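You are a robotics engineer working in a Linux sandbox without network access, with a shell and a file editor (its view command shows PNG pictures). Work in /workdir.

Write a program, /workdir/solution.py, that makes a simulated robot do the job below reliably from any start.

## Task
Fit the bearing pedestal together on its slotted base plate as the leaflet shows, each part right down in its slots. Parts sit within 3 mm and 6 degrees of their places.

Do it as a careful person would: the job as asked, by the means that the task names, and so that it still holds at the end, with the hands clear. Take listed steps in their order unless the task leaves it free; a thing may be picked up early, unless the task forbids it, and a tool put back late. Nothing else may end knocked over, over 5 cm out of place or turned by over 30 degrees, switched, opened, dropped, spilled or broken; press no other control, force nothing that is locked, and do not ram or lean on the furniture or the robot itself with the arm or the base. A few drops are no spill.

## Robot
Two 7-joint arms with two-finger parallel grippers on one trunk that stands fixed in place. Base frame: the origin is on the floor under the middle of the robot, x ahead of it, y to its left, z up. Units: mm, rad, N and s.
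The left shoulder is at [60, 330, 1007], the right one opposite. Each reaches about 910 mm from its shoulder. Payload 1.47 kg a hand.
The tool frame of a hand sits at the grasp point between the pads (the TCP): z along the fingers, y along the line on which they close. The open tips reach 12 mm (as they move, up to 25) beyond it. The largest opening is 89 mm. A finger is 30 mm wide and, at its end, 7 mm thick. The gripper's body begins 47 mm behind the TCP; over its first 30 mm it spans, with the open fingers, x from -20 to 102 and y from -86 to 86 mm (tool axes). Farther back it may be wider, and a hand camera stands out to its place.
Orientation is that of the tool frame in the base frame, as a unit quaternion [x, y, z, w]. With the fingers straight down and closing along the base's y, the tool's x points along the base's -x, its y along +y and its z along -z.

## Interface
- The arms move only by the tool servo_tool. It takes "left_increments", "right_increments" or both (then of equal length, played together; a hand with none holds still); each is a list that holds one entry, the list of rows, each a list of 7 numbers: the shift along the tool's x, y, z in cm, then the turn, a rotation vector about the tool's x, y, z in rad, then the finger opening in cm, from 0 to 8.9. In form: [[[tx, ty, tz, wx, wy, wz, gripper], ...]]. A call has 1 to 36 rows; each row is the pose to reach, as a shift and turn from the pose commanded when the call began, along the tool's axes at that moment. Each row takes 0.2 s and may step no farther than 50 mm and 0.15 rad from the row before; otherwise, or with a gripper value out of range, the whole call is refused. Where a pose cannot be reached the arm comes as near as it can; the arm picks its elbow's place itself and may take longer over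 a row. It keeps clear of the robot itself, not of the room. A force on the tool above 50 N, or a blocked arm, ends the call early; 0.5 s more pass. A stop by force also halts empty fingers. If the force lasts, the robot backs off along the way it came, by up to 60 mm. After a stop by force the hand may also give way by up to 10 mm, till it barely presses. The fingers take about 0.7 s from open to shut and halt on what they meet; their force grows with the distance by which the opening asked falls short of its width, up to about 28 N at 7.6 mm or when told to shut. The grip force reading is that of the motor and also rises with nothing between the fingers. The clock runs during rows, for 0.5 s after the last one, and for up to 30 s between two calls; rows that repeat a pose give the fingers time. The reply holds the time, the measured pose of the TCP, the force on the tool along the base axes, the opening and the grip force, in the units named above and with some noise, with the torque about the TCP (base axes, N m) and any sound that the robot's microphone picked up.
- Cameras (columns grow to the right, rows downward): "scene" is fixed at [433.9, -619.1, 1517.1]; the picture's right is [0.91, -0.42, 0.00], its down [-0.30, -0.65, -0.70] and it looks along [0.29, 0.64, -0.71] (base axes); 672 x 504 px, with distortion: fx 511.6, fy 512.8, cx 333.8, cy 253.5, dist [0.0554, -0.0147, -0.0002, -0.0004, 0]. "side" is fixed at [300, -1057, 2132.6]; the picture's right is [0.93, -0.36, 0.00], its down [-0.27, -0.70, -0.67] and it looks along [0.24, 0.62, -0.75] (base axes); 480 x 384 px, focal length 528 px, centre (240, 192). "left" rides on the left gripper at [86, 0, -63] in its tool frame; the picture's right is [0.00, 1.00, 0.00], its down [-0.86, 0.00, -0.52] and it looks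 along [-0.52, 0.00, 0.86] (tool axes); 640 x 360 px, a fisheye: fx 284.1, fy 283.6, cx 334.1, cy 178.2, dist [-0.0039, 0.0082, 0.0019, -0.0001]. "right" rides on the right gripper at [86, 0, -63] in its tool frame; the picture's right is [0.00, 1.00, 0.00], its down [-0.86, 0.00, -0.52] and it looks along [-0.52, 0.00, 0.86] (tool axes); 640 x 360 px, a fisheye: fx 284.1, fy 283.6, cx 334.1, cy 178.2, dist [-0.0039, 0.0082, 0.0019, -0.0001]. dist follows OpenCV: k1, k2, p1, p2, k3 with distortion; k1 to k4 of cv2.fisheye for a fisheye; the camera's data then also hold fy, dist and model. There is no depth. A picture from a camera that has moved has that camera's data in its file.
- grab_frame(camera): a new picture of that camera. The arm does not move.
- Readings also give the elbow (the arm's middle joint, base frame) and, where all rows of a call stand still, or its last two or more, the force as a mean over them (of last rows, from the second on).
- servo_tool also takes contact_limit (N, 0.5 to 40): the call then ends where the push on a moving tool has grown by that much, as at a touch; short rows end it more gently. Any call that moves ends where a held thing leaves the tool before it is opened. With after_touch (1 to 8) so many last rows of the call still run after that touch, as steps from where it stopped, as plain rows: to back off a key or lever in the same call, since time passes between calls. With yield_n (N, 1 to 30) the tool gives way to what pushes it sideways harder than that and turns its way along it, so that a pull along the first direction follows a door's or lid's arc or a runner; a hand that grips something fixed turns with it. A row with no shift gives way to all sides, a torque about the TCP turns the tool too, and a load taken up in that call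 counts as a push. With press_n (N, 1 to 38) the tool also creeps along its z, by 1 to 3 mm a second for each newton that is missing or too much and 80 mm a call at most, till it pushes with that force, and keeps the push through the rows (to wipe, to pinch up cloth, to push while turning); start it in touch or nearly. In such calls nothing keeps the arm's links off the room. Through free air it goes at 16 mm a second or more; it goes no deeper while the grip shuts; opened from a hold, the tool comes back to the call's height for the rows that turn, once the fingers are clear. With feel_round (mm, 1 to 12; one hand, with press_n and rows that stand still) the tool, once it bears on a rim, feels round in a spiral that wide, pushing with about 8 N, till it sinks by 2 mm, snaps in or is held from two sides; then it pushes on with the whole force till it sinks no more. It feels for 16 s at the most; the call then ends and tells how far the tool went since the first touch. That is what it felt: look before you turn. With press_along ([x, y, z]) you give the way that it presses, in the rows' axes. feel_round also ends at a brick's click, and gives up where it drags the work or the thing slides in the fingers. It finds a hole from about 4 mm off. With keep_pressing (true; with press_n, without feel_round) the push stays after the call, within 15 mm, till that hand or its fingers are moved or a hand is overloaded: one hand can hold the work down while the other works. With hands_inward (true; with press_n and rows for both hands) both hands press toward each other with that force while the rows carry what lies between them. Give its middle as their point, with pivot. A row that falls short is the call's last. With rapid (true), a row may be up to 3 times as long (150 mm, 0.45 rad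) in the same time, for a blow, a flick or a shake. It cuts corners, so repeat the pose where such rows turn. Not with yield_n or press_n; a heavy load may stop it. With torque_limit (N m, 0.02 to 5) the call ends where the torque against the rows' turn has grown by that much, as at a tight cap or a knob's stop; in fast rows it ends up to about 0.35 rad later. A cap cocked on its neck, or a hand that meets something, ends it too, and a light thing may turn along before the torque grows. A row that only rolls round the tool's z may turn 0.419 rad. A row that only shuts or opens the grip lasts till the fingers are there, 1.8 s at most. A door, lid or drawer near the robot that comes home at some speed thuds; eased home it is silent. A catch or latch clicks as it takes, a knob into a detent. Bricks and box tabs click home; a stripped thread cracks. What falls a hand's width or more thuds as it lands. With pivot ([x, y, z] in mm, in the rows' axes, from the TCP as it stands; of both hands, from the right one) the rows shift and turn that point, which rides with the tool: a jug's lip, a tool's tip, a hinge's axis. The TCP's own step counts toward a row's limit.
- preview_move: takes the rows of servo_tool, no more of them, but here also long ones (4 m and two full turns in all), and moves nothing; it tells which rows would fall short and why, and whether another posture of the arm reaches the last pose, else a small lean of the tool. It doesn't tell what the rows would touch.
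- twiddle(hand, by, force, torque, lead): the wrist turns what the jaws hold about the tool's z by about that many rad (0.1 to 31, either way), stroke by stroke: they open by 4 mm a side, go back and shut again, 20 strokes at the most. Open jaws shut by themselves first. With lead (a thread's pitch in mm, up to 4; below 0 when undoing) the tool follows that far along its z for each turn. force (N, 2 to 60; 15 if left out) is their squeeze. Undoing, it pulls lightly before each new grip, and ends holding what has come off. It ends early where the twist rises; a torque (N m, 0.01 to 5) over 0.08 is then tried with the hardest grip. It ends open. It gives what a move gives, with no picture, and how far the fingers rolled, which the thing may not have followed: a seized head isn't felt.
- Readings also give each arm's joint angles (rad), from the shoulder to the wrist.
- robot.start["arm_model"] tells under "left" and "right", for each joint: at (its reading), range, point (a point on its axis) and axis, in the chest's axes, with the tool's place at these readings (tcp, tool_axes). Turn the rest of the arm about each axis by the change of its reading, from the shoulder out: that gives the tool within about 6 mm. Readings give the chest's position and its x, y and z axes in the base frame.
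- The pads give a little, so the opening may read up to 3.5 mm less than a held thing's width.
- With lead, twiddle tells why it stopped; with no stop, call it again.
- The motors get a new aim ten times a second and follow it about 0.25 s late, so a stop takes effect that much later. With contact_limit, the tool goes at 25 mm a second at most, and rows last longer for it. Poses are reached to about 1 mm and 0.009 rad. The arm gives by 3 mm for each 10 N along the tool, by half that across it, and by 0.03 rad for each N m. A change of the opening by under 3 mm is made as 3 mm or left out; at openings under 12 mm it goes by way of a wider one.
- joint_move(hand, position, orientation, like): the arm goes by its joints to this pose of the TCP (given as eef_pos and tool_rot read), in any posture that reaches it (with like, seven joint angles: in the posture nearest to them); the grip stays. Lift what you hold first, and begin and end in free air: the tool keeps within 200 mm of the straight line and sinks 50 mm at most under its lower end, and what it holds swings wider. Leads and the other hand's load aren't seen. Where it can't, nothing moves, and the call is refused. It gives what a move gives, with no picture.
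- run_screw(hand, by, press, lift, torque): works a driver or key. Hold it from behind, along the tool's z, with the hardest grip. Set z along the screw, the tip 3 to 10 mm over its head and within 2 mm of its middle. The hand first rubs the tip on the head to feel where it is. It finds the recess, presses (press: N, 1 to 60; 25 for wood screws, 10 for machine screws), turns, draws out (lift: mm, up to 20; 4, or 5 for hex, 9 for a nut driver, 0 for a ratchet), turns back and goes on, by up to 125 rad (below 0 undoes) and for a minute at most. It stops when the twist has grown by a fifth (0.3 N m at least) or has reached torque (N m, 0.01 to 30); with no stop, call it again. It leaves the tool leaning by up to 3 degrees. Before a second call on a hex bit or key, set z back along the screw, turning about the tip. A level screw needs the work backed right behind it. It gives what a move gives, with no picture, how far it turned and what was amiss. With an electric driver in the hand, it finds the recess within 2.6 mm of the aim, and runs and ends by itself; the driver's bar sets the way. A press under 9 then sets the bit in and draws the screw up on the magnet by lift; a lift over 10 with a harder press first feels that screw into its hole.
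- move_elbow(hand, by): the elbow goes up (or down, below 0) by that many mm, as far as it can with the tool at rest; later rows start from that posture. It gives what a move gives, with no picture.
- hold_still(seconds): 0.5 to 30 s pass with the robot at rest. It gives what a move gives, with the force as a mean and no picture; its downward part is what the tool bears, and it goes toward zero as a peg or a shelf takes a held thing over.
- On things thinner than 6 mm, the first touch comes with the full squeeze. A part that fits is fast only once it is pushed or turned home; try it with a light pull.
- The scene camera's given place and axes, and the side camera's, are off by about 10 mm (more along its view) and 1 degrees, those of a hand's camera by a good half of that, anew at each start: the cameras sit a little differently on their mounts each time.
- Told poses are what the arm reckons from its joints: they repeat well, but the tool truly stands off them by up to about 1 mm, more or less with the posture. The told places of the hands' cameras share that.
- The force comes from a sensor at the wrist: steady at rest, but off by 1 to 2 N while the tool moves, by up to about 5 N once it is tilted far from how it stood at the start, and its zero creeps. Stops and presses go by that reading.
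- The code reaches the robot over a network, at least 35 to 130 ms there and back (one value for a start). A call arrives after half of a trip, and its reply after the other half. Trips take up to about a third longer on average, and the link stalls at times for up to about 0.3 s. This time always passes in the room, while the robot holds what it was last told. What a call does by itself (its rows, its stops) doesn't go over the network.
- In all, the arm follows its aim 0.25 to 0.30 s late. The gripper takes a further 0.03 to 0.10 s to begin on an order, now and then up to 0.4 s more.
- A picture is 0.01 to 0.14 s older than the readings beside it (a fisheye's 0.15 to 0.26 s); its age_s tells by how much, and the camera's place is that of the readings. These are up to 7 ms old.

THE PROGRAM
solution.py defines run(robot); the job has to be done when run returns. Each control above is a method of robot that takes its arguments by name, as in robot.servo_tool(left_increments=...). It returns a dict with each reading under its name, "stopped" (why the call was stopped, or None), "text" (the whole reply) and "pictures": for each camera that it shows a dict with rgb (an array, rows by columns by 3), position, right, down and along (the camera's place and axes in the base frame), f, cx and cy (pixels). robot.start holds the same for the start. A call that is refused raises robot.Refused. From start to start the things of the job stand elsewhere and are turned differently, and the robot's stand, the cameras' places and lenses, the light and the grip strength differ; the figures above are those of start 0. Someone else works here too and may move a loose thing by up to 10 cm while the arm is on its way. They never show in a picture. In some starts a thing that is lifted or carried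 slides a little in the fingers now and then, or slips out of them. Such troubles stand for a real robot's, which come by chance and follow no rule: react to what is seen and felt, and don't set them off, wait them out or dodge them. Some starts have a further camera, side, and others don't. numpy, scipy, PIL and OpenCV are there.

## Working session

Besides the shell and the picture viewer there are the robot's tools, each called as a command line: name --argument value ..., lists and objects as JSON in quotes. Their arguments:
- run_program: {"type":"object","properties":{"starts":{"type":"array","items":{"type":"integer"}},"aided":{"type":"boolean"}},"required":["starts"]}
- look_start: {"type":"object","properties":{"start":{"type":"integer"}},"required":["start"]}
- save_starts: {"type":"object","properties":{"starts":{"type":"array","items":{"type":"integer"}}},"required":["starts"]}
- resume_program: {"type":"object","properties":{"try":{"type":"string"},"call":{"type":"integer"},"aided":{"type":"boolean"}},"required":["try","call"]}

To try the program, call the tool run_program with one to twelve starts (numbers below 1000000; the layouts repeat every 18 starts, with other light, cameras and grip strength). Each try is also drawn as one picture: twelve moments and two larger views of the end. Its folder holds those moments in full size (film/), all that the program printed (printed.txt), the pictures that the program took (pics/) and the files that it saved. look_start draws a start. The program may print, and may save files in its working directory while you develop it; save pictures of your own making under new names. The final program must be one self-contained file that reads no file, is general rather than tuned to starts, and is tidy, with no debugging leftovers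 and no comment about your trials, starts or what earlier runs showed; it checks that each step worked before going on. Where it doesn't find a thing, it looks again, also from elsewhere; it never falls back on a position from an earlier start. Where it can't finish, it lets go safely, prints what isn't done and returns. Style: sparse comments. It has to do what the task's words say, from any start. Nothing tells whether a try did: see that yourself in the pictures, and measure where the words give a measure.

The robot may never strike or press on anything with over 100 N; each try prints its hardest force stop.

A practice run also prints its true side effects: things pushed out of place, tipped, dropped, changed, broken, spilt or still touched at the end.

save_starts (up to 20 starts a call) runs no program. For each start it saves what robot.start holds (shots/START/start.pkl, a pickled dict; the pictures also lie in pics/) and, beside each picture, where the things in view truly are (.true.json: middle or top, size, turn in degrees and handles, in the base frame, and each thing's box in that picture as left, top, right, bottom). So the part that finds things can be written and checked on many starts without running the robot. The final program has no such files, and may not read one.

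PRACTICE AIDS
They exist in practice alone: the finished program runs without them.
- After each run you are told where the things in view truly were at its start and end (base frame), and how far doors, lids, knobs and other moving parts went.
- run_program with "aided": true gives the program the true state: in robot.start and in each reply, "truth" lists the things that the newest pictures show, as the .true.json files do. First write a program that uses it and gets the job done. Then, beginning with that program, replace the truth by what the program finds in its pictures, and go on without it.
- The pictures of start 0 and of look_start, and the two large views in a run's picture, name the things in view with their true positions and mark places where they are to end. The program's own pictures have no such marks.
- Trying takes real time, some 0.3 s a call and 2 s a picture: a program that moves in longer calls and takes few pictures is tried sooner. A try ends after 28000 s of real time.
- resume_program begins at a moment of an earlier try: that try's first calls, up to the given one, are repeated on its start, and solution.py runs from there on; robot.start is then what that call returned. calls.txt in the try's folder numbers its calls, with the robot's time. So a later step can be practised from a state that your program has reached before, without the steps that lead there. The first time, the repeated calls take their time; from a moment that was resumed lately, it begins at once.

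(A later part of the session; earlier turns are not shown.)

run_program --starts '[0,1,3,9,12,2,4,5]'

```text
start 0: the program ran to its end; ended at 1421 s after 794 calls; force stops 0; side effects: none; picture: runs/023_start0/film.png
truly, at the start (base frame, mm): slotted base plate middle [665.0, 42.0, 744.0], turned 167.0 degrees; long web plate middle [803.0, 285.0, 788.0], turned -90.0 degrees; cross rib middle [702.0, -180.0, 784.0], turned -25.0 degrees; lifting lug middle [693.0, 365.0, 780.0], turned 0.0 degrees; round boss middle [864.0, 202.0, 752.0], turned 83.0 degrees; long web plate middle [753.0, 285.0, 788.0], turned -90.0 degrees; cross rib middle [680.0, -227.0, 784.0], turned -25.0 degrees; lifting lug middle [693.0, 315.0, 780.0], turned 0.0 degrees; round boss middle [696.0, 53.0, 760.0], turned 74.0 degrees; gusset middle [694.0, -300.0, 779.0], turned -25.0 degrees; gusset middle [668.0, -354.0, 779.0], turned -25.0 degrees; gusset middle [615.0, -263.0, 779.0], turned 155.0 degrees; gusset middle [590.0, -317.0, 779.0], turned 155.0 degrees; top plate middle [594.0, 125.0, 757.0], turned -117.0 degrees; small parts board middle [663.0, -263.0, 749.0], turned -115.0 degrees
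truly, at the end (base frame, mm): slotted base plate middle [580.0, 54.0, 744.0], turned 165.0 degrees; long web plate middle [585.0, 72.0, 778.0], turned 165.0 degrees; cross rib middle [513.0, 72.0, 774.0], turned 75.0 degrees; lifting lug middle [692.0, 23.0, 770.0], turned -105.0 degrees; round boss middle [535.0, 66.0, 821.0], turned -52.0 degrees; long web plate middle [575.0, 35.0, 778.0], turned -15.0 degrees; cross rib middle [648.0, 36.0, 774.0], turned -105.0 degrees; lifting lug middle [468.0, 84.0, 770.0], turned -105.0 degrees; round boss middle [625.0, 42.0, 821.0], turned -2.0 degrees; gusset middle [569.0, 102.0, 769.0], turned 74.0 degrees; gusset middle [546.0, 18.0, 769.0], turned -105.0 degrees; gusset middle [592.0, 5.0, 769.0], turned -105.0 degrees; gusset middle [615.0, 89.0, 769.0], turned 75.0 degrees; top plate middle [580.0, 54.0, 812.0], turned -15.0 degrees; plate rest middle [583.0, 255.0, 748.0], turned -86.0 degrees
the large board is not where it was; looking again
a gusset can't be lined up with its place; looking again
a gusset can't be lined up with its place; looking again
a gusset does not go into its place; looking again
a gusset can't be lined up with its place; looking again
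a gusset can't be lined up with its place; looking again

start 1: the program ran to its end; ended at 1389 s after 774 calls; force stops 0; side effects: none; picture: runs/023_start1/film.png
truly, at the start (base frame, mm): slotted base plate middle [596.0, 172.0, 744.0], turned -95.0 degrees; long web plate middle [716.0, 447.0, 788.0], turned -95.0 degrees; cross rib middle [689.0, -54.0, 784.0], turned -2.0 degrees; lifting lug middle [614.0, 537.0, 780.0], turned -5.0 degrees; round boss middle [745.0, 150.0, 752.0], turned 96.0 degrees; long web plate middle [666.0, 452.0, 788.0], turned -95.0 degrees; cross rib middle [687.0, -106.0, 784.0], turned -2.0 degrees; lifting lug middle [609.0, 487.0, 780.0], turned -5.0 degrees; round boss middle [627.0, 75.0, 760.0], turned 12.0 degrees; gusset middle [729.0, -167.0, 779.0], turned -2.0 degrees; gusset middle [727.0, -227.0, 779.0], turned -2.0 degrees; gusset middle [642.0, -165.0, 779.0], turned 178.0 degrees; gusset middle [641.0, -225.0, 779.0], turned 178.0 degrees; top plate middle [566.0, 278.0, 757.0], turned 90.0 degrees; plate rest middle [490.0, 415.0, 748.0], turned -90.0 degrees; large parts board middle [658.0, 453.0, 749.0], turned -95.0 degrees
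truly, at the end (base frame, mm): slotted base plate middle [532.0, 108.0, 744.0], turned -96.0 degrees; long web plate middle [551.0, 106.0, 778.0], turned 84.0 degrees; cross rib middle [539.0, 178.0, 774.0], turned -6.0 degrees; lifting lug middle [544.0, 224.0, 770.0], turned -6.0 degrees; round boss middle [536.0, 154.0, 821.0], turned -179.0 degrees; long web plate middle [513.0, 110.0, 778.0], turned -96.0 degrees; cross rib middle [525.0, 38.0, 774.0], turned 174.0 degrees; lifting lug middle [520.0, -7.0, 770.0], turned -6.0 degrees; round boss middle [527.0, 61.0, 821.0], turned -174.0 degrees; gusset middle [578.0, 128.0, 769.0], turned -6.0 degrees; gusset middle [573.0, 80.0, 769.0], turned -6.0 degrees; gusset middle [486.0, 89.0, 769.0], turned 174.0 degrees; gusset middle [491.0, 137.0, 769.0], turned 174.0 degrees; top plate middle [532.0, 108.0, 812.0], turned -96.0 degrees; plate rest middle [490.0, 415.0, 748.0], turned -90.0 degrees; large parts board middle [657.0, 452.0, 749.0], turned -96.0 degrees
a top plate slipped out of the fingers; looking again
a gusset does not go into its place; looking again
a gusset slipped out of the fingers; looking again
joint_move was refused: it found no way there; nothing moved; looking again
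a gusset slipped out of the fingers; looking again
the boss is not where it was; looking again

start 3: the program ran to its end; ended at 1458 s after 706 calls; force stops 0; side effects: none; picture: runs/023_start3/film.png
truly, at the start (base frame, mm): slotted base plate middle [564.0, 142.0, 744.0], turned -98.0 degrees; long web plate middle [770.0, 449.0, 788.0], turned -80.0 degrees; cross rib middle [666.0, -95.0, 784.0], turned -1.0 degrees; lifting lug middle [649.0, 509.0, 780.0], turned 10.0 degrees; round boss middle [745.0, 102.0, 752.0], turned 23.0 degrees; long web plate middle [721.0, 440.0, 788.0], turned -80.0 degrees; cross rib middle [665.0, -147.0, 784.0], turned -1.0 degrees; lifting lug middle [657.0, 460.0, 780.0], turned 10.0 degrees; round boss middle [540.0, 205.0, 760.0], turned -36.0 degrees; gusset middle [708.0, -207.0, 779.0], turned -1.0 degrees; gusset middle [707.0, -267.0, 779.0], turned -1.0 degrees; gusset middle [621.0, -206.0, 779.0], turned 179.0 degrees; gusset middle [620.0, -266.0, 779.0], turned 179.0 degrees; top plate middle [463.0, 354.0, 755.0], turned 124.0 degrees; plate rest middle [510.0, 442.0, 748.0], turned -100.0 degrees
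truly, at the end (base frame, mm): slotted base plate middle [529.0, 110.0, 744.0], turned -97.0 degrees; long web plate middle [511.0, 113.0, 778.0], turned -97.0 degrees; cross rib middle [666.0, -95.0, 784.0], turned -1.0 degrees; lifting lug middle [629.0, 501.0, 780.0], turned 9.0 degrees; round boss middle [745.0, 102.0, 752.0], turned 23.0 degrees; long web plate middle [548.0, 108.0, 778.0], turned -98.0 degrees; cross rib middle [665.0, -147.0, 784.0], turned -1.0 degrees; lifting lug middle [638.0, 452.0, 780.0], turned 9.0 degrees; round boss middle [522.0, -82.0, 752.0], turned 156.0 degrees; gusset middle [570.0, 81.0, 769.0], turned -7.0 degrees; gusset middle [489.0, 140.0, 769.0], turned 172.0 degrees; gusset middle [563.0, 301.0, 768.0], turned -7.0 degrees; gusset middle [620.0, -266.0, 779.0], turned 179.0 degrees; top plate middle [580.0, 621.0, 744.0], turned 0.0 degrees; plate rest middle [510.0, 442.0, 748.0], turned -100.0 degrees; large parts board middle [693.0, 430.0, 749.0], turned -81.0 degrees
a boss slipped out of the fingers; looking again
a web does not go into its place; looking again
a web slipped out of the fingers; looking again
a gusset does not go into its place; looking again
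a gusset does not go into its place; looking again
the right hand met something; looking again
a gusset slipped out of the fingers; looking again
a gusset does not go into its place; looking again
Not finished: a gusset can't be lined up with its place. Still to fit: gusset, rib, lug, top plate, boss.

start 9: the program ran to its end; ended at 959 s after 522 calls; force stops 0; side effects: none; picture: runs/023_start9/film.png
truly, at the start (base frame, mm): slotted base plate middle [688.0, 111.0, 744.0], turned -171.0 degrees; long web plate middle [803.0, 435.0, 788.0], turned -90.0 degrees; cross rib middle [703.0, -49.0, 784.0], turned 2.0 degrees; lifting lug middle [693.0, 515.0, 780.0], turned 0.0 degrees; round boss middle [608.0, 206.0, 752.0], turned 6.0 degrees; long web plate middle [753.0, 435.0, 788.0], turned -90.0 degrees; cross rib middle [705.0, -101.0, 784.0], turned 2.0 degrees; lifting lug middle [693.0, 465.0, 780.0], turned 0.0 degrees; round boss middle [870.0, 475.0, 752.0], turned 169.0 degrees; gusset middle [751.0, -159.0, 779.0], turned 2.0 degrees; gusset middle [753.0, -219.0, 779.0], turned 2.0 degrees; gusset middle [664.0, -162.0, 779.0], turned -178.0 degrees; gusset middle [666.0, -222.0, 779.0], turned -178.0 degrees; top plate middle [588.0, 344.0, 758.0], turned 80.0 degrees; plate rest middle [565.0, 424.0, 748.0], turned -80.0 degrees
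truly, at the end (base frame, mm): slotted base plate middle [576.0, 57.0, 744.0], turned -170.0 degrees; long web plate middle [573.0, 75.0, 778.0], turned 10.0 degrees; cross rib middle [703.0, -49.0, 784.0], turned 2.0 degrees; lifting lug middle [694.0, 515.0, 780.0], turned -2.0 degrees; round boss middle [608.0, 206.0, 752.0], turned 6.0 degrees; long web plate middle [579.0, 38.0, 778.0], turned 10.0 degrees; cross rib middle [705.0, -101.0, 784.0], turned 2.0 degrees; lifting lug middle [692.0, 465.0, 780.0], turned 0.0 degrees; round boss middle [870.0, 475.0, 752.0], turned 169.0 degrees; gusset middle [658.0, -366.0, 742.0], turned 167.0 degrees; gusset middle [560.0, 10.0, 769.0], turned -80.0 degrees; gusset middle [545.0, 96.0, 769.0], turned 100.0 degrees; gusset middle [607.0, 18.0, 769.0], turned -80.0 degrees; top plate middle [561.0, 640.0, 744.0], turned 90.0 degrees; plate rest middle [565.0, 425.0, 748.0], turned -80.0 degrees
a gusset can't be lined up with its place; looking again
joint_move was refused: it found no way there; nothing moved; looking again
joint_move was refused: it found no way there; nothing moved; looking again
joint_move was refused: it found no way there; nothing moved; looking again
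joint_move was refused: it found no way there; nothing moved; looking again
joint_move was refused: it found no way there; nothing moved; looking again
joint_move was refused: it found no way there; nothing moved; looking again
Not finished: joint_move was refused: it found no way there; nothing moved. Still to fit: gusset, rib, lug, top plate, boss.

start 12: the program ran to its end; ended at 8625 s after 3590 calls; force stops 0; side effects: none; picture: runs/023_start12/film.png
truly, at the start (base frame, mm): slotted base plate middle [571.0, -11.0, 744.0], turned -17.0 degrees; long web plate middle [718.0, 290.0, 788.0], turned -76.0 degrees; cross rib middle [675.0, -231.0, 784.0], turned 8.0 degrees; lifting lug middle [592.0, 341.0, 780.0], turned 14.0 degrees; round boss middle [604.0, -75.0, 760.0], turned 84.0 degrees; long web plate middle [670.0, 278.0, 788.0], turned -76.0 degrees; cross rib middle [682.0, -282.0, 784.0], turned 8.0 degrees; lifting lug middle [604.0, 293.0, 780.0], turned 14.0 degrees; round boss middle [758.0, 22.0, 752.0], turned 81.0 degrees; gusset middle [733.0, -336.0, 779.0], turned 8.0 degrees; gusset middle [741.0, -395.0, 779.0], turned 8.0 degrees; gusset middle [647.0, -348.0, 779.0], turned -172.0 degrees; gusset middle [655.0, -407.0, 779.0], turned -172.0 degrees; top plate middle [468.0, 212.0, 760.0], turned -84.0 degrees; small parts board middle [688.0, -322.0, 749.0], turned -82.0 degrees; plate rest middle [484.0, 280.0, 748.0], turned -111.0 degrees
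truly, at the end (base frame, mm): slotted base plate middle [552.0, 3.0, 744.0], turned -19.0 degrees; long web plate middle [545.0, -15.0, 778.0], turned 161.0 degrees; cross rib middle [675.0, -231.0, 784.0], turned 8.0 degrees; lifting lug middle [591.0, 342.0, 780.0], turned 14.0 degrees; round boss middle [580.0, -159.0, 752.0], turned 54.0 degrees; long web plate middle [547.0, 60.0, 750.0], turned 161.0 degrees; cross rib middle [682.0, -282.0, 784.0], turned 8.0 degrees; lifting lug middle [603.0, 293.0, 780.0], turned 14.0 degrees; round boss middle [758.0, 22.0, 752.0], turned 81.0 degrees; gusset middle [733.0, -336.0, 779.0], turned 8.0 degrees; gusset middle [741.0, -395.0, 779.0], turned 8.0 degrees; gusset middle [647.0, -348.0, 779.0], turned -172.0 degrees; gusset middle [655.0, -407.0, 779.0], turned -172.0 degrees; top plate middle [468.0, 212.0, 760.0], turned -84.0 degrees; plate rest middle [484.0, 280.0, 748.0], turned -111.0 degrees
the left hand met something; looking again
the left hand met something; looking again
a web slipped out of the fingers; looking again
Not finished: the work makes no headway. Still to fit: web, gusset, rib, lug, top plate, boss.

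start 2: the program ran to its end; ended at 2163 s after 1132 calls; force stops 0; side effects: none; picture: runs/023_start2/film.png
truly, at the start (base frame, mm): slotted base plate middle [667.0, 17.0, 744.0], turned -20.0 degrees; long web plate middle [765.0, 330.0, 788.0], turned -89.0 degrees; cross rib middle [538.0, -155.0, 784.0], turned 10.0 degrees; lifting lug middle [653.0, 408.0, 780.0], turned 1.0 degrees; round boss middle [448.0, 160.0, 752.0], turned -19.0 degrees; long web plate middle [715.0, 329.0, 788.0], turned -89.0 degrees; cross rib middle [546.0, -206.0, 784.0], turned 10.0 degrees; lifting lug middle [654.0, 358.0, 780.0], turned 1.0 degrees; round boss middle [585.0, -14.0, 760.0], turned -170.0 degrees; gusset middle [599.0, -258.0, 779.0], turned 10.0 degrees; gusset middle [609.0, -317.0, 779.0], turned 10.0 degrees; gusset middle [514.0, -272.0, 779.0], turned -170.0 degrees; gusset middle [523.0, -332.0, 779.0], turned -170.0 degrees; top plate middle [612.0, 145.0, 757.0], turned -88.0 degrees; small parts board middle [553.0, -246.0, 749.0], turned -80.0 degrees; plate rest middle [540.0, 315.0, 748.0], turned -90.0 degrees
truly, at the end (base frame, mm): slotted base plate middle [575.0, 57.0, 744.0], turned -20.0 degrees; long web plate middle [569.0, 39.0, 778.0], turned 160.0 degrees; cross rib middle [510.0, 81.0, 774.0], turned -110.0 degrees; lifting lug middle [466.0, 97.0, 770.0], turned -110.0 degrees; round boss middle [531.0, 73.0, 821.0], turned -176.0 degrees; long web plate middle [582.0, 75.0, 778.0], turned 160.0 degrees; cross rib middle [641.0, 33.0, 774.0], turned 70.0 degrees; lifting lug middle [684.0, 17.0, 770.0], turned 69.0 degrees; round boss middle [620.0, 41.0, 821.0], turned 108.0 degrees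; gusset middle [568.0, 106.0, 769.0], turned 70.0 degrees; gusset middle [583.0, 8.0, 769.0], turned -110.0 degrees; gusset middle [538.0, 24.0, 769.0], turned -110.0 degrees; gusset middle [613.0, 90.0, 769.0], turned 70.0 degrees; top plate middle [575.0, 57.0, 812.0], turned -20.0 degrees; plate rest middle [540.0, 315.0, 748.0], turned -90.0 degrees; small parts board middle [553.0, -246.0, 749.0], turned -80.0 degrees
a top plate slipped out of the fingers; looking again
a web does not go into its place; looking again
a gusset does not go into its place; looking again
a rib does not go into its place; looking again
a lug does not go into its place; looking again
a lug does not go into its place; looking again
a lug does not go into its place; looking again
a lug does not go into its place; looking again
a lug does not go into its place; looking again
a top plate slipped out of the fingers; looking again
a top plate slipped out of the fingers; looking again

start 4: the program ran to its end; ended at 1238 s after 655 calls; force stops 0; side effects: none; picture: runs/023_start4/film.png
truly, at the start (base frame, mm): slotted base plate middle [664.0, 29.0, 744.0], turned -91.0 degrees; long web plate middle [781.0, 367.0, 788.0], turned -103.0 degrees; cross rib middle [610.0, -187.0, 784.0], turned -2.0 degrees; lifting lug middle [693.0, 471.0, 780.0], turned -13.0 degrees; round boss middle [738.0, 52.0, 760.0], turned 30.0 degrees; long web plate middle [732.0, 379.0, 788.0], turned -103.0 degrees; cross rib middle [608.0, -239.0, 784.0], turned -2.0 degrees; lifting lug middle [681.0, 422.0, 780.0], turned -13.0 degrees; round boss middle [474.0, 373.0, 752.0], turned 70.0 degrees; gusset middle [649.0, -301.0, 779.0], turned -2.0 degrees; gusset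 middle [646.0, -361.0, 779.0], turned -2.0 degrees; gusset middle [562.0, -297.0, 779.0], turned 178.0 degrees; gusset middle [559.0, -357.0, 779.0], turned 178.0 degrees; top plate middle [519.0, 264.0, 756.0], turned 177.0 degrees; plate rest middle [546.0, 292.0, 748.0], turned -92.0 degrees; small parts board middle [606.0, -279.0, 749.0], turned -92.0 degrees
truly, at the end (base frame, mm): slotted base plate middle [615.0, 23.0, 744.0], turned -92.0 degrees; long web plate middle [634.0, 22.0, 778.0], turned -92.0 degrees; cross rib middle [559.0, -463.0, 742.0], turned 166.0 degrees; lifting lug middle [669.0, 471.0, 780.0], turned -13.0 degrees; round boss middle [659.0, 221.0, 752.0], turned -30.0 degrees; long web plate middle [596.0, 23.0, 778.0], turned -92.0 degrees; cross rib middle [607.0, -239.0, 784.0], turned -2.0 degrees; lifting lug middle [657.0, 423.0, 780.0], turned -13.0 degrees; round boss middle [474.0, 373.0, 752.0], turned 70.0 degrees; gusset middle [658.0, -2.0, 769.0], turned -2.0 degrees; gusset middle [571.0, 48.0, 776.0], turned 178.0 degrees; gusset middle [571.0, 0.0, 769.0], turned 178.0 degrees; gusset middle [659.0, 45.0, 769.0], turned -2.0 degrees; top plate middle [539.0, 501.0, 744.0], turned -90.0 degrees; plate rest middle [546.0, 292.0, 748.0], turned -92.0 degrees; small parts board middle [606.0, -279.0, 749.0], turned -92.0 degrees
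a web does not go into its place; looking again
a web does not go into its place; looking again
a rib can't be lined up with its place; looking again
joint_move was refused: it found no way there; nothing moved; looking again
joint_move was refused: it found no way there; nothing moved; looking again
joint_move was refused: it found no way there; nothing moved; looking again
joint_move was refused: it found no way there; nothing moved; looking again
joint_move was refused: it found no way there; nothing moved; looking again
joint_move was refused: it found no way there; nothing moved; looking again
Not finished: joint_move was refused: it found no way there; nothing moved. Still to fit: rib, lug, top plate, boss.

start 5: the program ran to its end; ended at 1865 s after 814 calls; force stops 0; side effects: none; picture: runs/023_start5/film.png
truly, at the start (base frame, mm): slotted base plate middle [605.0, -59.0, 744.0], turned 174.0 degrees; long web plate middle [747.0, 256.0, 788.0], turned -90.0 degrees; cross rib middle [593.0, -265.0, 784.0], turned 21.0 degrees; lifting lug middle [638.0, 337.0, 780.0], turned 0.0 degrees; round boss middle [806.0, -34.0, 752.0], turned 4.0 degrees; long web plate middle [697.0, 256.0, 788.0], turned -90.0 degrees; cross rib middle [612.0, -314.0, 784.0], turned 21.0 degrees; lifting lug middle [638.0, 287.0, 780.0], turned 0.0 degrees; round boss middle [536.0, 336.0, 752.0], turned -168.0 degrees; gusset middle [674.0, -354.0, 779.0], turned 21.0 degrees; gusset middle [696.0, -409.0, 779.0], turned 21.0 degrees; gusset middle [593.0, -385.0, 779.0], turned -159.0 degrees; gusset middle [615.0, -441.0, 779.0], turned -159.0 degrees; top plate middle [520.0, 41.0, 751.0], turned -125.0 degrees; small parts board middle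 [626.0, -351.0, 749.0], turned -69.0 degrees; plate rest middle [522.0, 247.0, 748.0], turned -102.0 degrees
truly, at the end (base frame, mm): slotted base plate middle [546.0, -27.0, 744.0], turned 173.0 degrees; long web plate middle [549.0, -8.0, 778.0], turned 173.0 degrees; cross rib middle [593.0, -265.0, 784.0], turned 21.0 degrees; lifting lug middle [638.0, 337.0, 780.0], turned 0.0 degrees; round boss middle [806.0, -34.0, 752.0], turned 4.0 degrees; long web plate middle [544.0, -46.0, 778.0], turned -7.0 degrees; cross rib middle [612.0, -314.0, 784.0], turned 21.0 degrees; lifting lug middle [638.0, 287.0, 780.0], turned 0.0 degrees; round boss middle [536.0, 336.0, 752.0], turned -168.0 degrees; gusset middle [674.0, -354.0, 779.0], turned 21.0 degrees; gusset middle [624.0, -46.0, 758.0], turned -6.0 degrees; gusset middle [593.0, -385.0, 779.0], turned -159.0 degrees; gusset middle [575.0, 13.0, 769.0], turned 83.0 degrees; top plate middle [581.0, 460.0, 744.0], turned -180.0 degrees; small parts board middle [626.0, -351.0, 749.0], turned -69.0 degrees; plate rest middle [522.0, 247.0, 748.0], turned -102.0 degrees
a gusset does not go into its place; looking again
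a gusset slipped out of the fingers; looking again
the fingers did not get a gusset; looking again
the gusset is not where it was; looking again
the gusset is not where it was; looking again
the gusset is not where it was; looking again
the gusset is not where it was; looking again
the gusset is not where it was; looking again
Not finished: a gusset was not found. Still to fit: gusset, rib, lug, top plate, boss.
```

```bash
cd /workdir; ls; ls runs | tail -20; wc -l src/*.py; cat mk.sh
```

```text
dev
dump.py
mk.sh
old
pics
runs
shots
solution.py
src
start0
017_start1
017_start10
017_start12
017_start13
017_start17
017_start3
017_start9
018_start12
019_start12
020_start12
021_start12
022_start12
023_start0
023_start1
023_start12
023_start2
023_start3
023_start4
023_start5
023_start9
  183 src/a_geom.py
  152 src/b_parts.py
  335 src/c_view.py
  190 src/d_scene.py
  230 src/e_hand.py
  247 src/f_plan.py
  480 src/g_job.py
 1817 total
#!/bin/sh
cd /workdir; cat src/a_geom.py src/b_parts.py src/c_view.py src/d_scene.py src/e_hand.py src/f_plan.py src/g_job.py $1 > solution.py; python -m pyflakes solution.py 2>/dev/null; python -c "import ast;ast.parse(open('solution.py').read())"; wc -l solution.py
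```

```bash
cd /workdir; cat src/g_job.py
```

```text
# ---------------------------------------------------------------- the job

OVERVIEW = [((620, 400), 370, -22, 72), ((780, 300), 330, 0, 65), ((600, 60), 370, 10, 72), ((600, 250), 340, 180, 80)]
CLOSER = [((500, 520), 300, -70, 75), ((760, 480), 280, -10, 55), ((780, 130), 280, 20, 55), ((520, 130), 300, -70, 75)]


class Job:
    def __init__(self, robot):
        self.robot, self.reply, self.scene = robot, robot.start, Scene()
        self.hands = [Hand(self, name) for name in HANDS]
        self.planner = Planner(self.scene, self.hands)
        self.active = None
        self.slid = {}

    def call(self, control, **arguments):
        try:
            self.reply = getattr(self.robot, control)(**arguments)
        except self.robot.Refused as refusal:
            raise Trouble(f"{control} was refused: {refusal}") from None
        for hand in self.hands:
            part = hand.load
            if part and hand.opening < 0.45 * hand.grasp.width:
                part.put(None)
                for each in self.hands:
                    each.aim = each.pose
                raise Trouble(f"a {part.name} slipped out of the fingers")
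        return self.reply["stopped"]

    def make_way(self, hand):
        if self.active is not hand:
            self.active = hand.other
            self.active.retire()
            self.active = hand

    def note(self, *words):
        pass

    # ------------------------------------------------------------ seeing

    def pictures(self, hand, places):
        views = []
        for (x, y), distance, azimuth, elevation in places if hand.load is None else ():
            target = np.array([x, y * hand.side, self.scene.table + 10])
            hand.travel(viewpoint(target, distance, np.radians(azimuth * hand.side), elevation), 89)
            views.append(hand.look())
        return views

    def go_round(self, hand, centre, directions):
        """Views of this point from about these directions: azimuths from the arm's own, and elevations."""
        bearing = np.arctan2(*(centre - hand.chain.points[0])[1::-1])
        options = list(itertools.product((0, 20, -20, 40, -40), (0, 10, -10, 20, -20), (250, 290)))
        views = []
        for azimuth, elevation in directions:
            poses = np.array([viewpoint(centre, d, bearing + np.radians(azimuth + a), elevation + e) for a, e, d in options])
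            skins = np.array([apply(pose, gripper(89)[0][::10]) for pose in poses])
            cost = hand.chain.solve(poses)[1] + np.abs(options) @ [0.01, 0.03, 0.005]
            cost[(skins[..., 0].max(1) > centre[0] + 150) | (skins[..., 2].min(1) < CLEAR + 15)] = np.inf
            if np.isfinite(cost.min()):
                hand.travel(poses[cost.argmin()], 89)
                views.append(hand.look())
        return views

    def calibrate(self, hand, overview):
        """Finds how the hand's camera is mounted, from views of the base plate from all sides; returns these."""
        def spot(view, pose):
            start = search(BASE, pose, [view], [15, 15, 12, 0, 0, 0.06], cell=3)[0]
            return fit(BASE, start, [view], [20, 20, 20, 0.05, 0.05, 0.05], reaches=(7, 4, 2.5, 1.5))

        def misses(z):
            rows = [untwist(inv(base @ twist(z[6:])) @ v.pose @ twist(z[:6]) @ inv(v.pose) @ f.pose) for v, f in sightings]
            return np.r_[np.ravel(rows * np.repeat([1, 150], 3)), z[:6] * np.repeat([0.03, 15], 3), 0.3 * z[8]]

        fits = []
        for view in overview:
            chart = Chart([view], self.scene.table)
            guesses = chart.match(BASE.prisms[0].loops, 8, chart.level(8)[Chart.STEEL], np.radians(np.arange(0, 180, 2.5)), 2)
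            fits += [spot(view, pose) for pose in guesses]
        rough = max(fits, key=lambda f: f.merit, default=Fit(None))
        if rough.share < 0.45:
            return None
        base = flat(*rough.pose[:2, 3], self.scene.table + 8, heading(rough.pose))
        views = self.go_round(hand, base[:3, 3], ((-135, 85), (-45, 45), (45, 50), (135, 80)))
        sightings = [(view, f) for view in views if (f := spot(view, base)).share > 0.45]
        if len(sightings) < 3:
            return None
        result = least_squares(misses, np.zeros(12))
        if result.fun.std() > 0.8:
            return None
        hand.mount = hand.mount @ twist(result.x[:6])
        return views

    def survey(self):
        views = []
        for hand in self.hands:
            for places in (OVERVIEW, OVERVIEW, CLOSER):
                overview = self.pictures(hand, places)
                around_base = self.calibrate(hand, overview)
                if around_base:
                    views += overview + around_base
                    break
            else:
                raise Trouble("the base plate was not found")
        self.scene.outline = Chart(views, self.scene.table).outline()
        self.review(views)

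    def review(self, views=None):
        """Looks over the whole table, and finds what is not where it was."""
        scene = self.scene
        views = views or [v for hand in self.hands for v in self.pictures(hand, OVERVIEW)]
        for thing in scene.things:
            if thing.holder is None and thing.at is not None:
                seen = scene.settle(thing, thing.at, scene.best_views(views, thing.at, 3), 6)
                if seen.count > 50:
                    thing.put(seen.pose if seen.share > (0.36 if thing.kind is BOSSES else 0.5) else None)
        for places in (None, CLOSER, OVERVIEW):
            if places:
                views += [v for hand in self.hands[::-1] for v in self.pictures(hand, places)]
            chart = Chart(views, scene.table)
            for thing in scene.things:
                if thing.holder is None and thing.at is None:
                    self.seek(thing, chart)
                elif thing in scene.known() and thing.holder not in (None, *self.hands) and not scene.confirm(thing, views):
                    thing.put(None)
                    self.seek(thing, chart)
            missing = [t for t in scene.things if t.at is None and t not in (scene.rest, scene.leaflet)]
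            if not missing:
                return
        raise Trouble(f"a {missing[0].name} was not found")

    def seek(self, thing, chart):
        """Finds the thing on the chart, with a closer look where that leaves a doubt."""
        scene, looked = self.scene, []
        for seen in scene.candidates(thing, chart):
            centre = apply(seen.pose, thing.shape.middle)
            if thing.kind is None:
                if seen.share > 0.45 and seen.count > 50:
                    return scene.adopt(thing, seen.pose)
            elif seen.sure and thing.kind in (TOPS, BOSSES):
                return scene.adopt(thing, seen.pose)
            elif len(looked) < 3 and all(np.linalg.norm(centre - other) > 50 for other in looked):
                looked.append(centre)
                if self.look_closer(thing, seen.pose):
                    return

    def look_closer(self, part, pose):
        """Looks for the part at about this pose from all sides; tells whether it is there."""
        scene, centre = self.scene, apply(pose, part.shape.middle)
        hand = min((h for h in self.hands if not h.load), key=lambda h: np.linalg.norm(h.chain.points[0] - centre))
        chart = Chart(self.go_round(hand, centre, ((-120, 80), (-40, 55), (40, 55), (120, 80))), scene.table)
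        best = max([scene.settle(part, pose, chart.views, 5), *scene.candidates(part, chart)], key=lambda f: f.merit)
        if best.share > 0.52 and best.count > 40:
            scene.adopt(part, best.pose)
        return part.at is not None

    def locate(self, thing, view, span=6):
        seen = self.scene.settle(thing, thing.pose, [view], span)
        if seen.share < 0.5 or seen.count < 40:
            raise Trouble(f"the {thing.name} is not where it was")
        thing.put(seen.pose)

    def check_load(self, hand, *views):
        """Measures how the part sits in the fingers, in which it may have slid."""
        part, others, slack = hand.load, self.scene.around(hand.load), [1, 0.5, 1, 0.01, 0.02, 0.005]
        held = Group([(part.shape, part.at)])
        seen = fit(held, hand.pose, views, slack, others)
        slid = fit(held, search(held, hand.pose, views, [12, 0, 12, 0, 0.35, 0], others)[0], views, slack, others)
        self.note("held", seen.share, seen.count, untwist(inv(hand.pose) @ seen.pose), slid.share, slid.count, untwist(inv(hand.pose) @ slid.pose))
        if slid.share > max(seen.share + 0.12, 0.6) and slid.merit > seen.merit:
            seen = slid
        if seen.share > 0.5:
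            part.put(seen.pose @ part.at, hand)

    # ------------------------------------------------------------ handling

    def close_on(self, move):
        """From HOVER away, brings the fingers round the part and shuts them."""
        hand, grasp = move.hand, move.grasp
        tool = move.part.pose @ grasp.pose
        hand.slide(shifted(tool, (HOVER - 4) * unit((hand.aim - tool)[:3, 3])))
        hand.push(tool, 5, step=6)
        if apart(hand.aim, tool) < 3:
            hand.grip(0)
            if abs(hand.opening - grasp.width + 0.7) < 2.5:
                return
            hand.grip(grasp.opening)
        self.planner.failures[id(grasp)] += 1
        hand.slide(shifted(tool, HOVER * unit((backed(tool, 1) - tool)[:3, 3]) if move.part.holder not in self.hands else -HOVER * tool[:3, 2]))
        raise Trouble(f"the fingers did not get a {move.part.name}")

    def take_hold(self, move):
        """Shuts the fingers on the part; tells whether it did, or found the part elsewhere than planned."""
        hand, part = move.hand, move.part
        planned = part.pose @ move.grasp.pose
        hand.travel(backed(planned, HOVER), move.grasp.opening)
        view = hand.look()
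        self.locate(part.holder or part, view)
        if part.holder and not self.scene.confirm(part, [view]):
            raise Trouble(f"a {part.name} is not where it was")
        if apart(planned, part.pose @ move.grasp.pose) > 6:
            return False
        self.close_on(move)
        return True

    def attach(self, move):
        off = untwist(inv(move.hand.pose) @ move.part.pose @ move.grasp.pose) * [1, 0, 1, 0, 1, 0]
        move.part.at, move.part.holder, move.hand.grasp = twist(off) @ inv(move.grasp.pose), move.hand, move.grasp

    @contextlib.contextmanager
    def together(self, giver, grasp):
        """Holds the load out over the table, with the other hand HOVER away from this grasp and looking at it."""
        taker, meeting = giver.other, self.planner.meeting(giver, giver.hold, grasp)
        if meeting is None:
            raise Trouble(f"the hands can't meet with a {giver.load.name}")
        poses = {giver: meeting @ giver.hold.pose, taker: meeting @ grasp.pose @ frame(-HOVER * Z)}
        self.make_way(giver)
        for hand, pose in poses.items():
            hand.jump(shifted(pose, APART * hand.side * Y))
        try:
            giver.slide(poses[giver])
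            taker.slide(poses[taker], opening=grasp.opening)
            self.check_load(giver, giver.look(), taker.look())
            yield
        finally:
            for hand in poses:
                hand.slide(shifted(hand.aim, APART * hand.side * Y))

    def examine(self, hand):
        """Shows the face of the plate in this hand to the other one."""
        look = viewpoint(hand.load.shape.middle - 10 * Z, 190, QUARTER, -10) @ frame(HOVER * Z)
        with self.together(hand, Grasp(look, 89, 89, 0)):
            pass

    def hand_over(self, move):
        giver = move.hand.other
        with self.together(giver, move.grasp):
            self.close_on(move)
            self.attach(move)
            giver.grip(giver.grasp.opening)
            giver.slide(giver.aim @ frame(-HOVER * Z), step=15)
            self.check_load(move.hand, giver.look(), move.hand.look())

    def fetch(self, moves):
        """Brings the part into the hand of the last move; tells whether it did."""
        hand, part = moves[0].hand, moves[0].part
        if part.holder is not hand:
            if not self.take_hold(moves[0]):
                return False
            self.attach(moves[0])
            hand.slide(shifted(hand.aim, 14 * Z), step=4)
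            hand.rise()
        for move in moves[1:]:
            self.hand_over(move)
        return True

    def let_go(self, hand, pose, holder=None):
        hand.load.put(pose, holder)
        hand.grip(hand.grasp.opening)
        hand.slide(shifted(hand.aim, 12 * Z), shifted(hand.aim, HOVER * Z), step=12)

    def seat(self, hand, place):
        """Puts the part that the hand holds down into its slots."""
        part, kind, base = hand.load, hand.load.kind, self.scene.base

        def tool(rise, aside=0):
            return levelled(base.pose @ place) @ frame((aside, 0, rise)) @ inv(part.at)

        def height():
            return (inv(base.pose @ place) @ part.pose)[2, 3]

        def line_up(pose):
            for _ in range(3):
                planned = pose()
                hand.travel(planned)
                view = hand.look()
                self.check_load(hand, view)
                self.locate(base, view)
                if apart(planned, pose()) < 4:
                    return
                if np.isinf(self.planner.effort(hand, part, base.pose @ place, hand.hold)):
                    break
            raise Trouble(f"a {part.name} can't be lined up with its place")

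        line_up(lambda: hand.raised(tool(0, kind.aside), CLEAR))
        for _ in range(2):
            line_up(lambda: tool(kind.entry + 6, kind.aside))
            hand.slide(tool(kind.entry + 3), step=2)
            for _ in range(4):
                hand.slide(shifted(hand.aim, -(height() + 2) * Z), step=2, contact_limit=3)
                touch = height()
                self.note("touch", (inv(base.pose @ place) @ part.pose)[:3, 3], hand.read("wrist_force"))
                if touch < 3.5:
                    break
                hand.feel()
                self.note("felt", (inv(base.pose @ place) @ part.pose)[:3, 3], self.reply["stopped"])
                if not 2 < height() < touch - 1.5:
                    break
            borne = hand.push(shifted(hand.aim, -(height() + 12) * Z), 6)
            self.note("pressed", borne, (inv(base.pose @ place) @ part.pose)[:3, 3], hand.read("wrist_force"))
            if borne and -3.5 < height() < 2:
                self.let_go(hand, base.pose @ place, base)
                view = hand.look()
                self.locate(base, view)
                if not self.scene.confirm(part, [view]):
                    raise Trouble(f"a {part.name} does not stand in its place")
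                return
            hand.slide(shifted(hand.aim, (kind.entry + 6 - height()) * Z), step=4)
        raise Trouble(f"a {part.name} does not go into its place")

    def park(self, part, reserved=()):
        """Sets the part down on a free spot of the table, within easy reach."""
        spots, costs = self.planner.spots(part, [(BASE, self.scene.base.pose), *reserved])
        moves = spots and self.planner.route([part], spots, part.kind.all_grasps, costs)
        if not moves:
            if part.holder is None:
                return self.nudge(part)
            self.put_down(part.holder)
            raise Trouble(f"a {part.name} had to be put down as it was held")
        if self.fetch(moves):
            hand, goal = moves[-1].hand, moves[-1].goal
            hand.travel(shifted(goal, 25 * Z) @ inv(part.at))
            self.check_load(hand, hand.look())
            hand.slide(shifted(goal, 22 * Z) @ inv(part.at))
            hand.push(shifted(hand.aim, -32 * Z), 2)
            self.note("parked", (part.pose - goal)[:3, 3])
            if part.pose[2, 3] - goal[2, 3] > 15:
                raise Trouble(f"a {part.name} did not come down on the table")
            self.let_go(hand, shifted(goal, (part.pose - goal)[:3, 3] * [1, 1, 0]))

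    def nudge(self, part):
        """Slides a part that can't be gripped where it lies, with the shut fingers pressed on it."""
        way = self.planner.nudge(part)
        if way is None:
            raise Trouble(f"there is no way to get at a {part.name}")
        hand, tool, shift = way
        hand.travel(shifted(tool, 30 * Z), 0)
        if hand.push(shifted(tool, -10 * Z), 2):
            stroke = [shifted(hand.aim, shift * s) for s in np.linspace(0, 1, 26)]
            hand.follow([hand.aim] * 8 + stroke + stroke[-1:], press_n=13, press_along=(-hand.aim[2, :3]).tolist())
        hand.slide(shifted(hand.aim, HOVER * Z), step=12)
        pose, part.at = shifted(part.pose, shift), None
        if not self.look_closer(part, pose):
            raise Trouble(f"a {part.name} is not where it was slid")

    def drag(self, holder, shift):
        """Slides a board or the base plate over the table by a part that stands in it."""
        moves = [self.planner.choose([part], [shifted(part.pose, shift)], DRAGGING, carrier=holder)
                 for part in self.scene.parts(holder) if part.kind not in (TOPS, BOSSES)]
        moves = sorted(filter(None, moves), key=lambda m: (m.part.kind is not WEBS, np.linalg.norm(m.part.at[:2, 3])))
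        if not moves:
            raise Trouble(f"there is no way to slide the {holder.name}")
        move, hand = moves[0], moves[0].hand
        if self.take_hold(move):
            before, held = holder.pose, inv(hand.pose) @ holder.pose
            goal = shifted(hand.pose, shift)
            hand.slide(shifted(hand.aim, -4 * Z))
            for _ in range(2):
                hand.slide(shifted(hand.aim, (goal - hand.pose)[:3, 3] * [1, 1, 0]), step=4, contact_limit=25)
            self.note("dragged", hand.read("wrist_force"), hand.read("moment"), (hand.pose - hand.aim)[:3, 3])
            hand.slide(frame(hand.pose[:3, 3], hand.aim[:3, :3]))
            hand.push(shifted(hand.aim, -12 * Z), 6)
            holder.put(levelled(shifted(hand.pose @ held, (before - hand.pose @ held)[2, 3] * Z)))
            self.slid[holder] = self.slid.get(holder, 0) + (holder.pose - before)[:3, 3]
            hand.grip(move.grasp.opening)
            hand.slide(shifted(hand.aim, 12 * Z), shifted(hand.aim, HOVER * Z), step=12)
            self.locate(holder, hand.look(), 12)

    # ------------------------------------------------------------ the order of the work

    def prepare(self):
        """Does one thing that has to be done before the next part goes in; tells whether there was any."""
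        scene, planner = self.scene, self.planner
        slides = {holder: planner.shift(holder) for holder in (scene.large, scene.small, scene.base)}
        for board in (scene.large, scene.small):
            way_back = -self.slid.get(board, np.zeros(3))
            if np.linalg.norm(way_back) > 30 and planner.room(board, way_back[None])[0] > 5:
                slides[board] = way_back, 0.0
        slides = {holder: slide for holder, slide in slides.items() if slide[0].any()}
        reserved = [area for holder, (shift, _) in slides.items() for area in planner.swept(holder, shift)]
        if any(nudge for _, nudge in slides.values()):
            reserved += planner.swept(scene.rest, sum(nudge * unit(shift) for shift, nudge in slides.values()))
        racked = [(t.shape, t.pose) for t in scene.things if t.holder in (scene.large, scene.small)]
        vacancy = scene.vacancy([(BASE, scene.base.pose), *racked, *reserved])
        for part in sorted(scene.loose(), key=lambda t: t is scene.top):
            if vacancy(apply(part.pose, part.shape.points)[:, :2]).min() < 10:
                self.park(part, reserved)
                return True
        for holder, (shift, nudge) in slides.items():
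            if scene.parts(holder):
                self.drag(holder, shift)
                if nudge:
                    self.review()
                return True
        return False

    def advance(self, kind):
        """Does the next thing toward fitting a part of this kind."""
        scene, planner = self.scene, self.planner
        held = [hand.load for hand in self.hands if hand.load]
        if held and held[0].kind is not kind:
            return self.park(held[0])
        if held and kind not in (TOPS, BOSSES) and held[0].holder.uses(kind.grasps):
            self.examine(held[0].holder)
        parts = held or [t for t in scene.loose() if t.kind is kind and kind not in (TOPS, BOSSES)]
        if not parts and self.prepare():
            return
        parts = parts or scene.waiting(kind)
        goals = [scene.base.pose @ place @ turn for place in scene.open_places(kind) for turn in kind.turns]
        moves = planner.route(parts, goals, kind.grasps, passing=kind not in (TOPS, BOSSES))
        if not moves:
            if parts[0].holder in (scene.large, scene.small):
                raise Trouble(f"there is no way to bring a {kind.name} to its place")
            return self.park(parts[0])
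        place = inv(scene.base.pose) @ moves[-1].goal
        if self.fetch(moves):
            self.seat(moves[-1].hand, place)

    def inspect(self):
        """Looks at the pedestal from several sides."""
        scene = self.scene
        hand = min(self.hands, key=lambda h: np.linalg.norm(h.chain.points[0] - scene.base.pose[:3, 3]))
        views = self.go_round(hand, scene.base.pose[:3, 3] + 30 * Z, ((-135, 65), (-50, 45), (50, 45), (135, 65)))
        seen = scene.settle(scene.base, scene.base.pose, views, 6)
        scene.base.put(seen.pose)
        for part in scene.parts(scene.base):
            self.note("inspect", part.name, np.array([agreement(part.shape, shifted(part.pose, z * Z), views, scene.around(part)).share for z in (0, 3, 6)]))
            if not scene.confirm(part, views):
                raise Trouble(f"a {part.name} does not stand in its place")

    def undone(self):
        return [kind for kind in KINDS if self.scene.open_places(kind)]

    def assemble(self):
        troubles, doubt = collections.Counter(), False
        for _ in range(120):
            try:
                if doubt:
                    self.review()
                    doubt = False
                if not self.undone():
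                    return self.inspect()
                self.advance(self.undone()[0])
            except Trouble as trouble:
                fitted = len(self.scene.parts(self.scene.base))
                troubles[fitted] += 3 if doubt else 1
                if troubles[fitted] > 7:
                    raise
                print(f"{trouble}; looking again")
                doubt = True
        raise Trouble("the work makes no headway")

    def put_down(self, hand):
        """Lays the hand's load, as it is held, on the freest part of the table within its reach."""
        scene, places = self.scene, GRID[::8, ::8].reshape(-1, 2)
        room = np.minimum(scene.vacancy(scene.around(hand.load))(places), scene.on_table(places))
        room[np.linalg.norm(places - hand.chain.points[0, :2], axis=1) > 600] = 0
        hand.travel(hand.raised(frame((*places[room.argmax()], 0), hand.aim[:3, :3]), scene.table + 20))
        hand.push(shifted(hand.aim, -30 * Z), 2)
        self.let_go(hand, None)

    def finish(self):
        for hand in self.hands:
            if hand.load:
                self.put_down(hand)
        for hand in self.hands:
            hand.retire()


def run(robot):
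    job = Job(robot)
    try:
        job.survey()
        job.assemble()
    except Trouble as trouble:
        print(f"Not finished: {trouble}. Still to fit: {', '.join(kind.name for kind in job.undone()) or 'nothing'}.")
    try:
        job.finish()
    except Trouble as trouble:
        print(f"The hands are not clear: {trouble}.")
```

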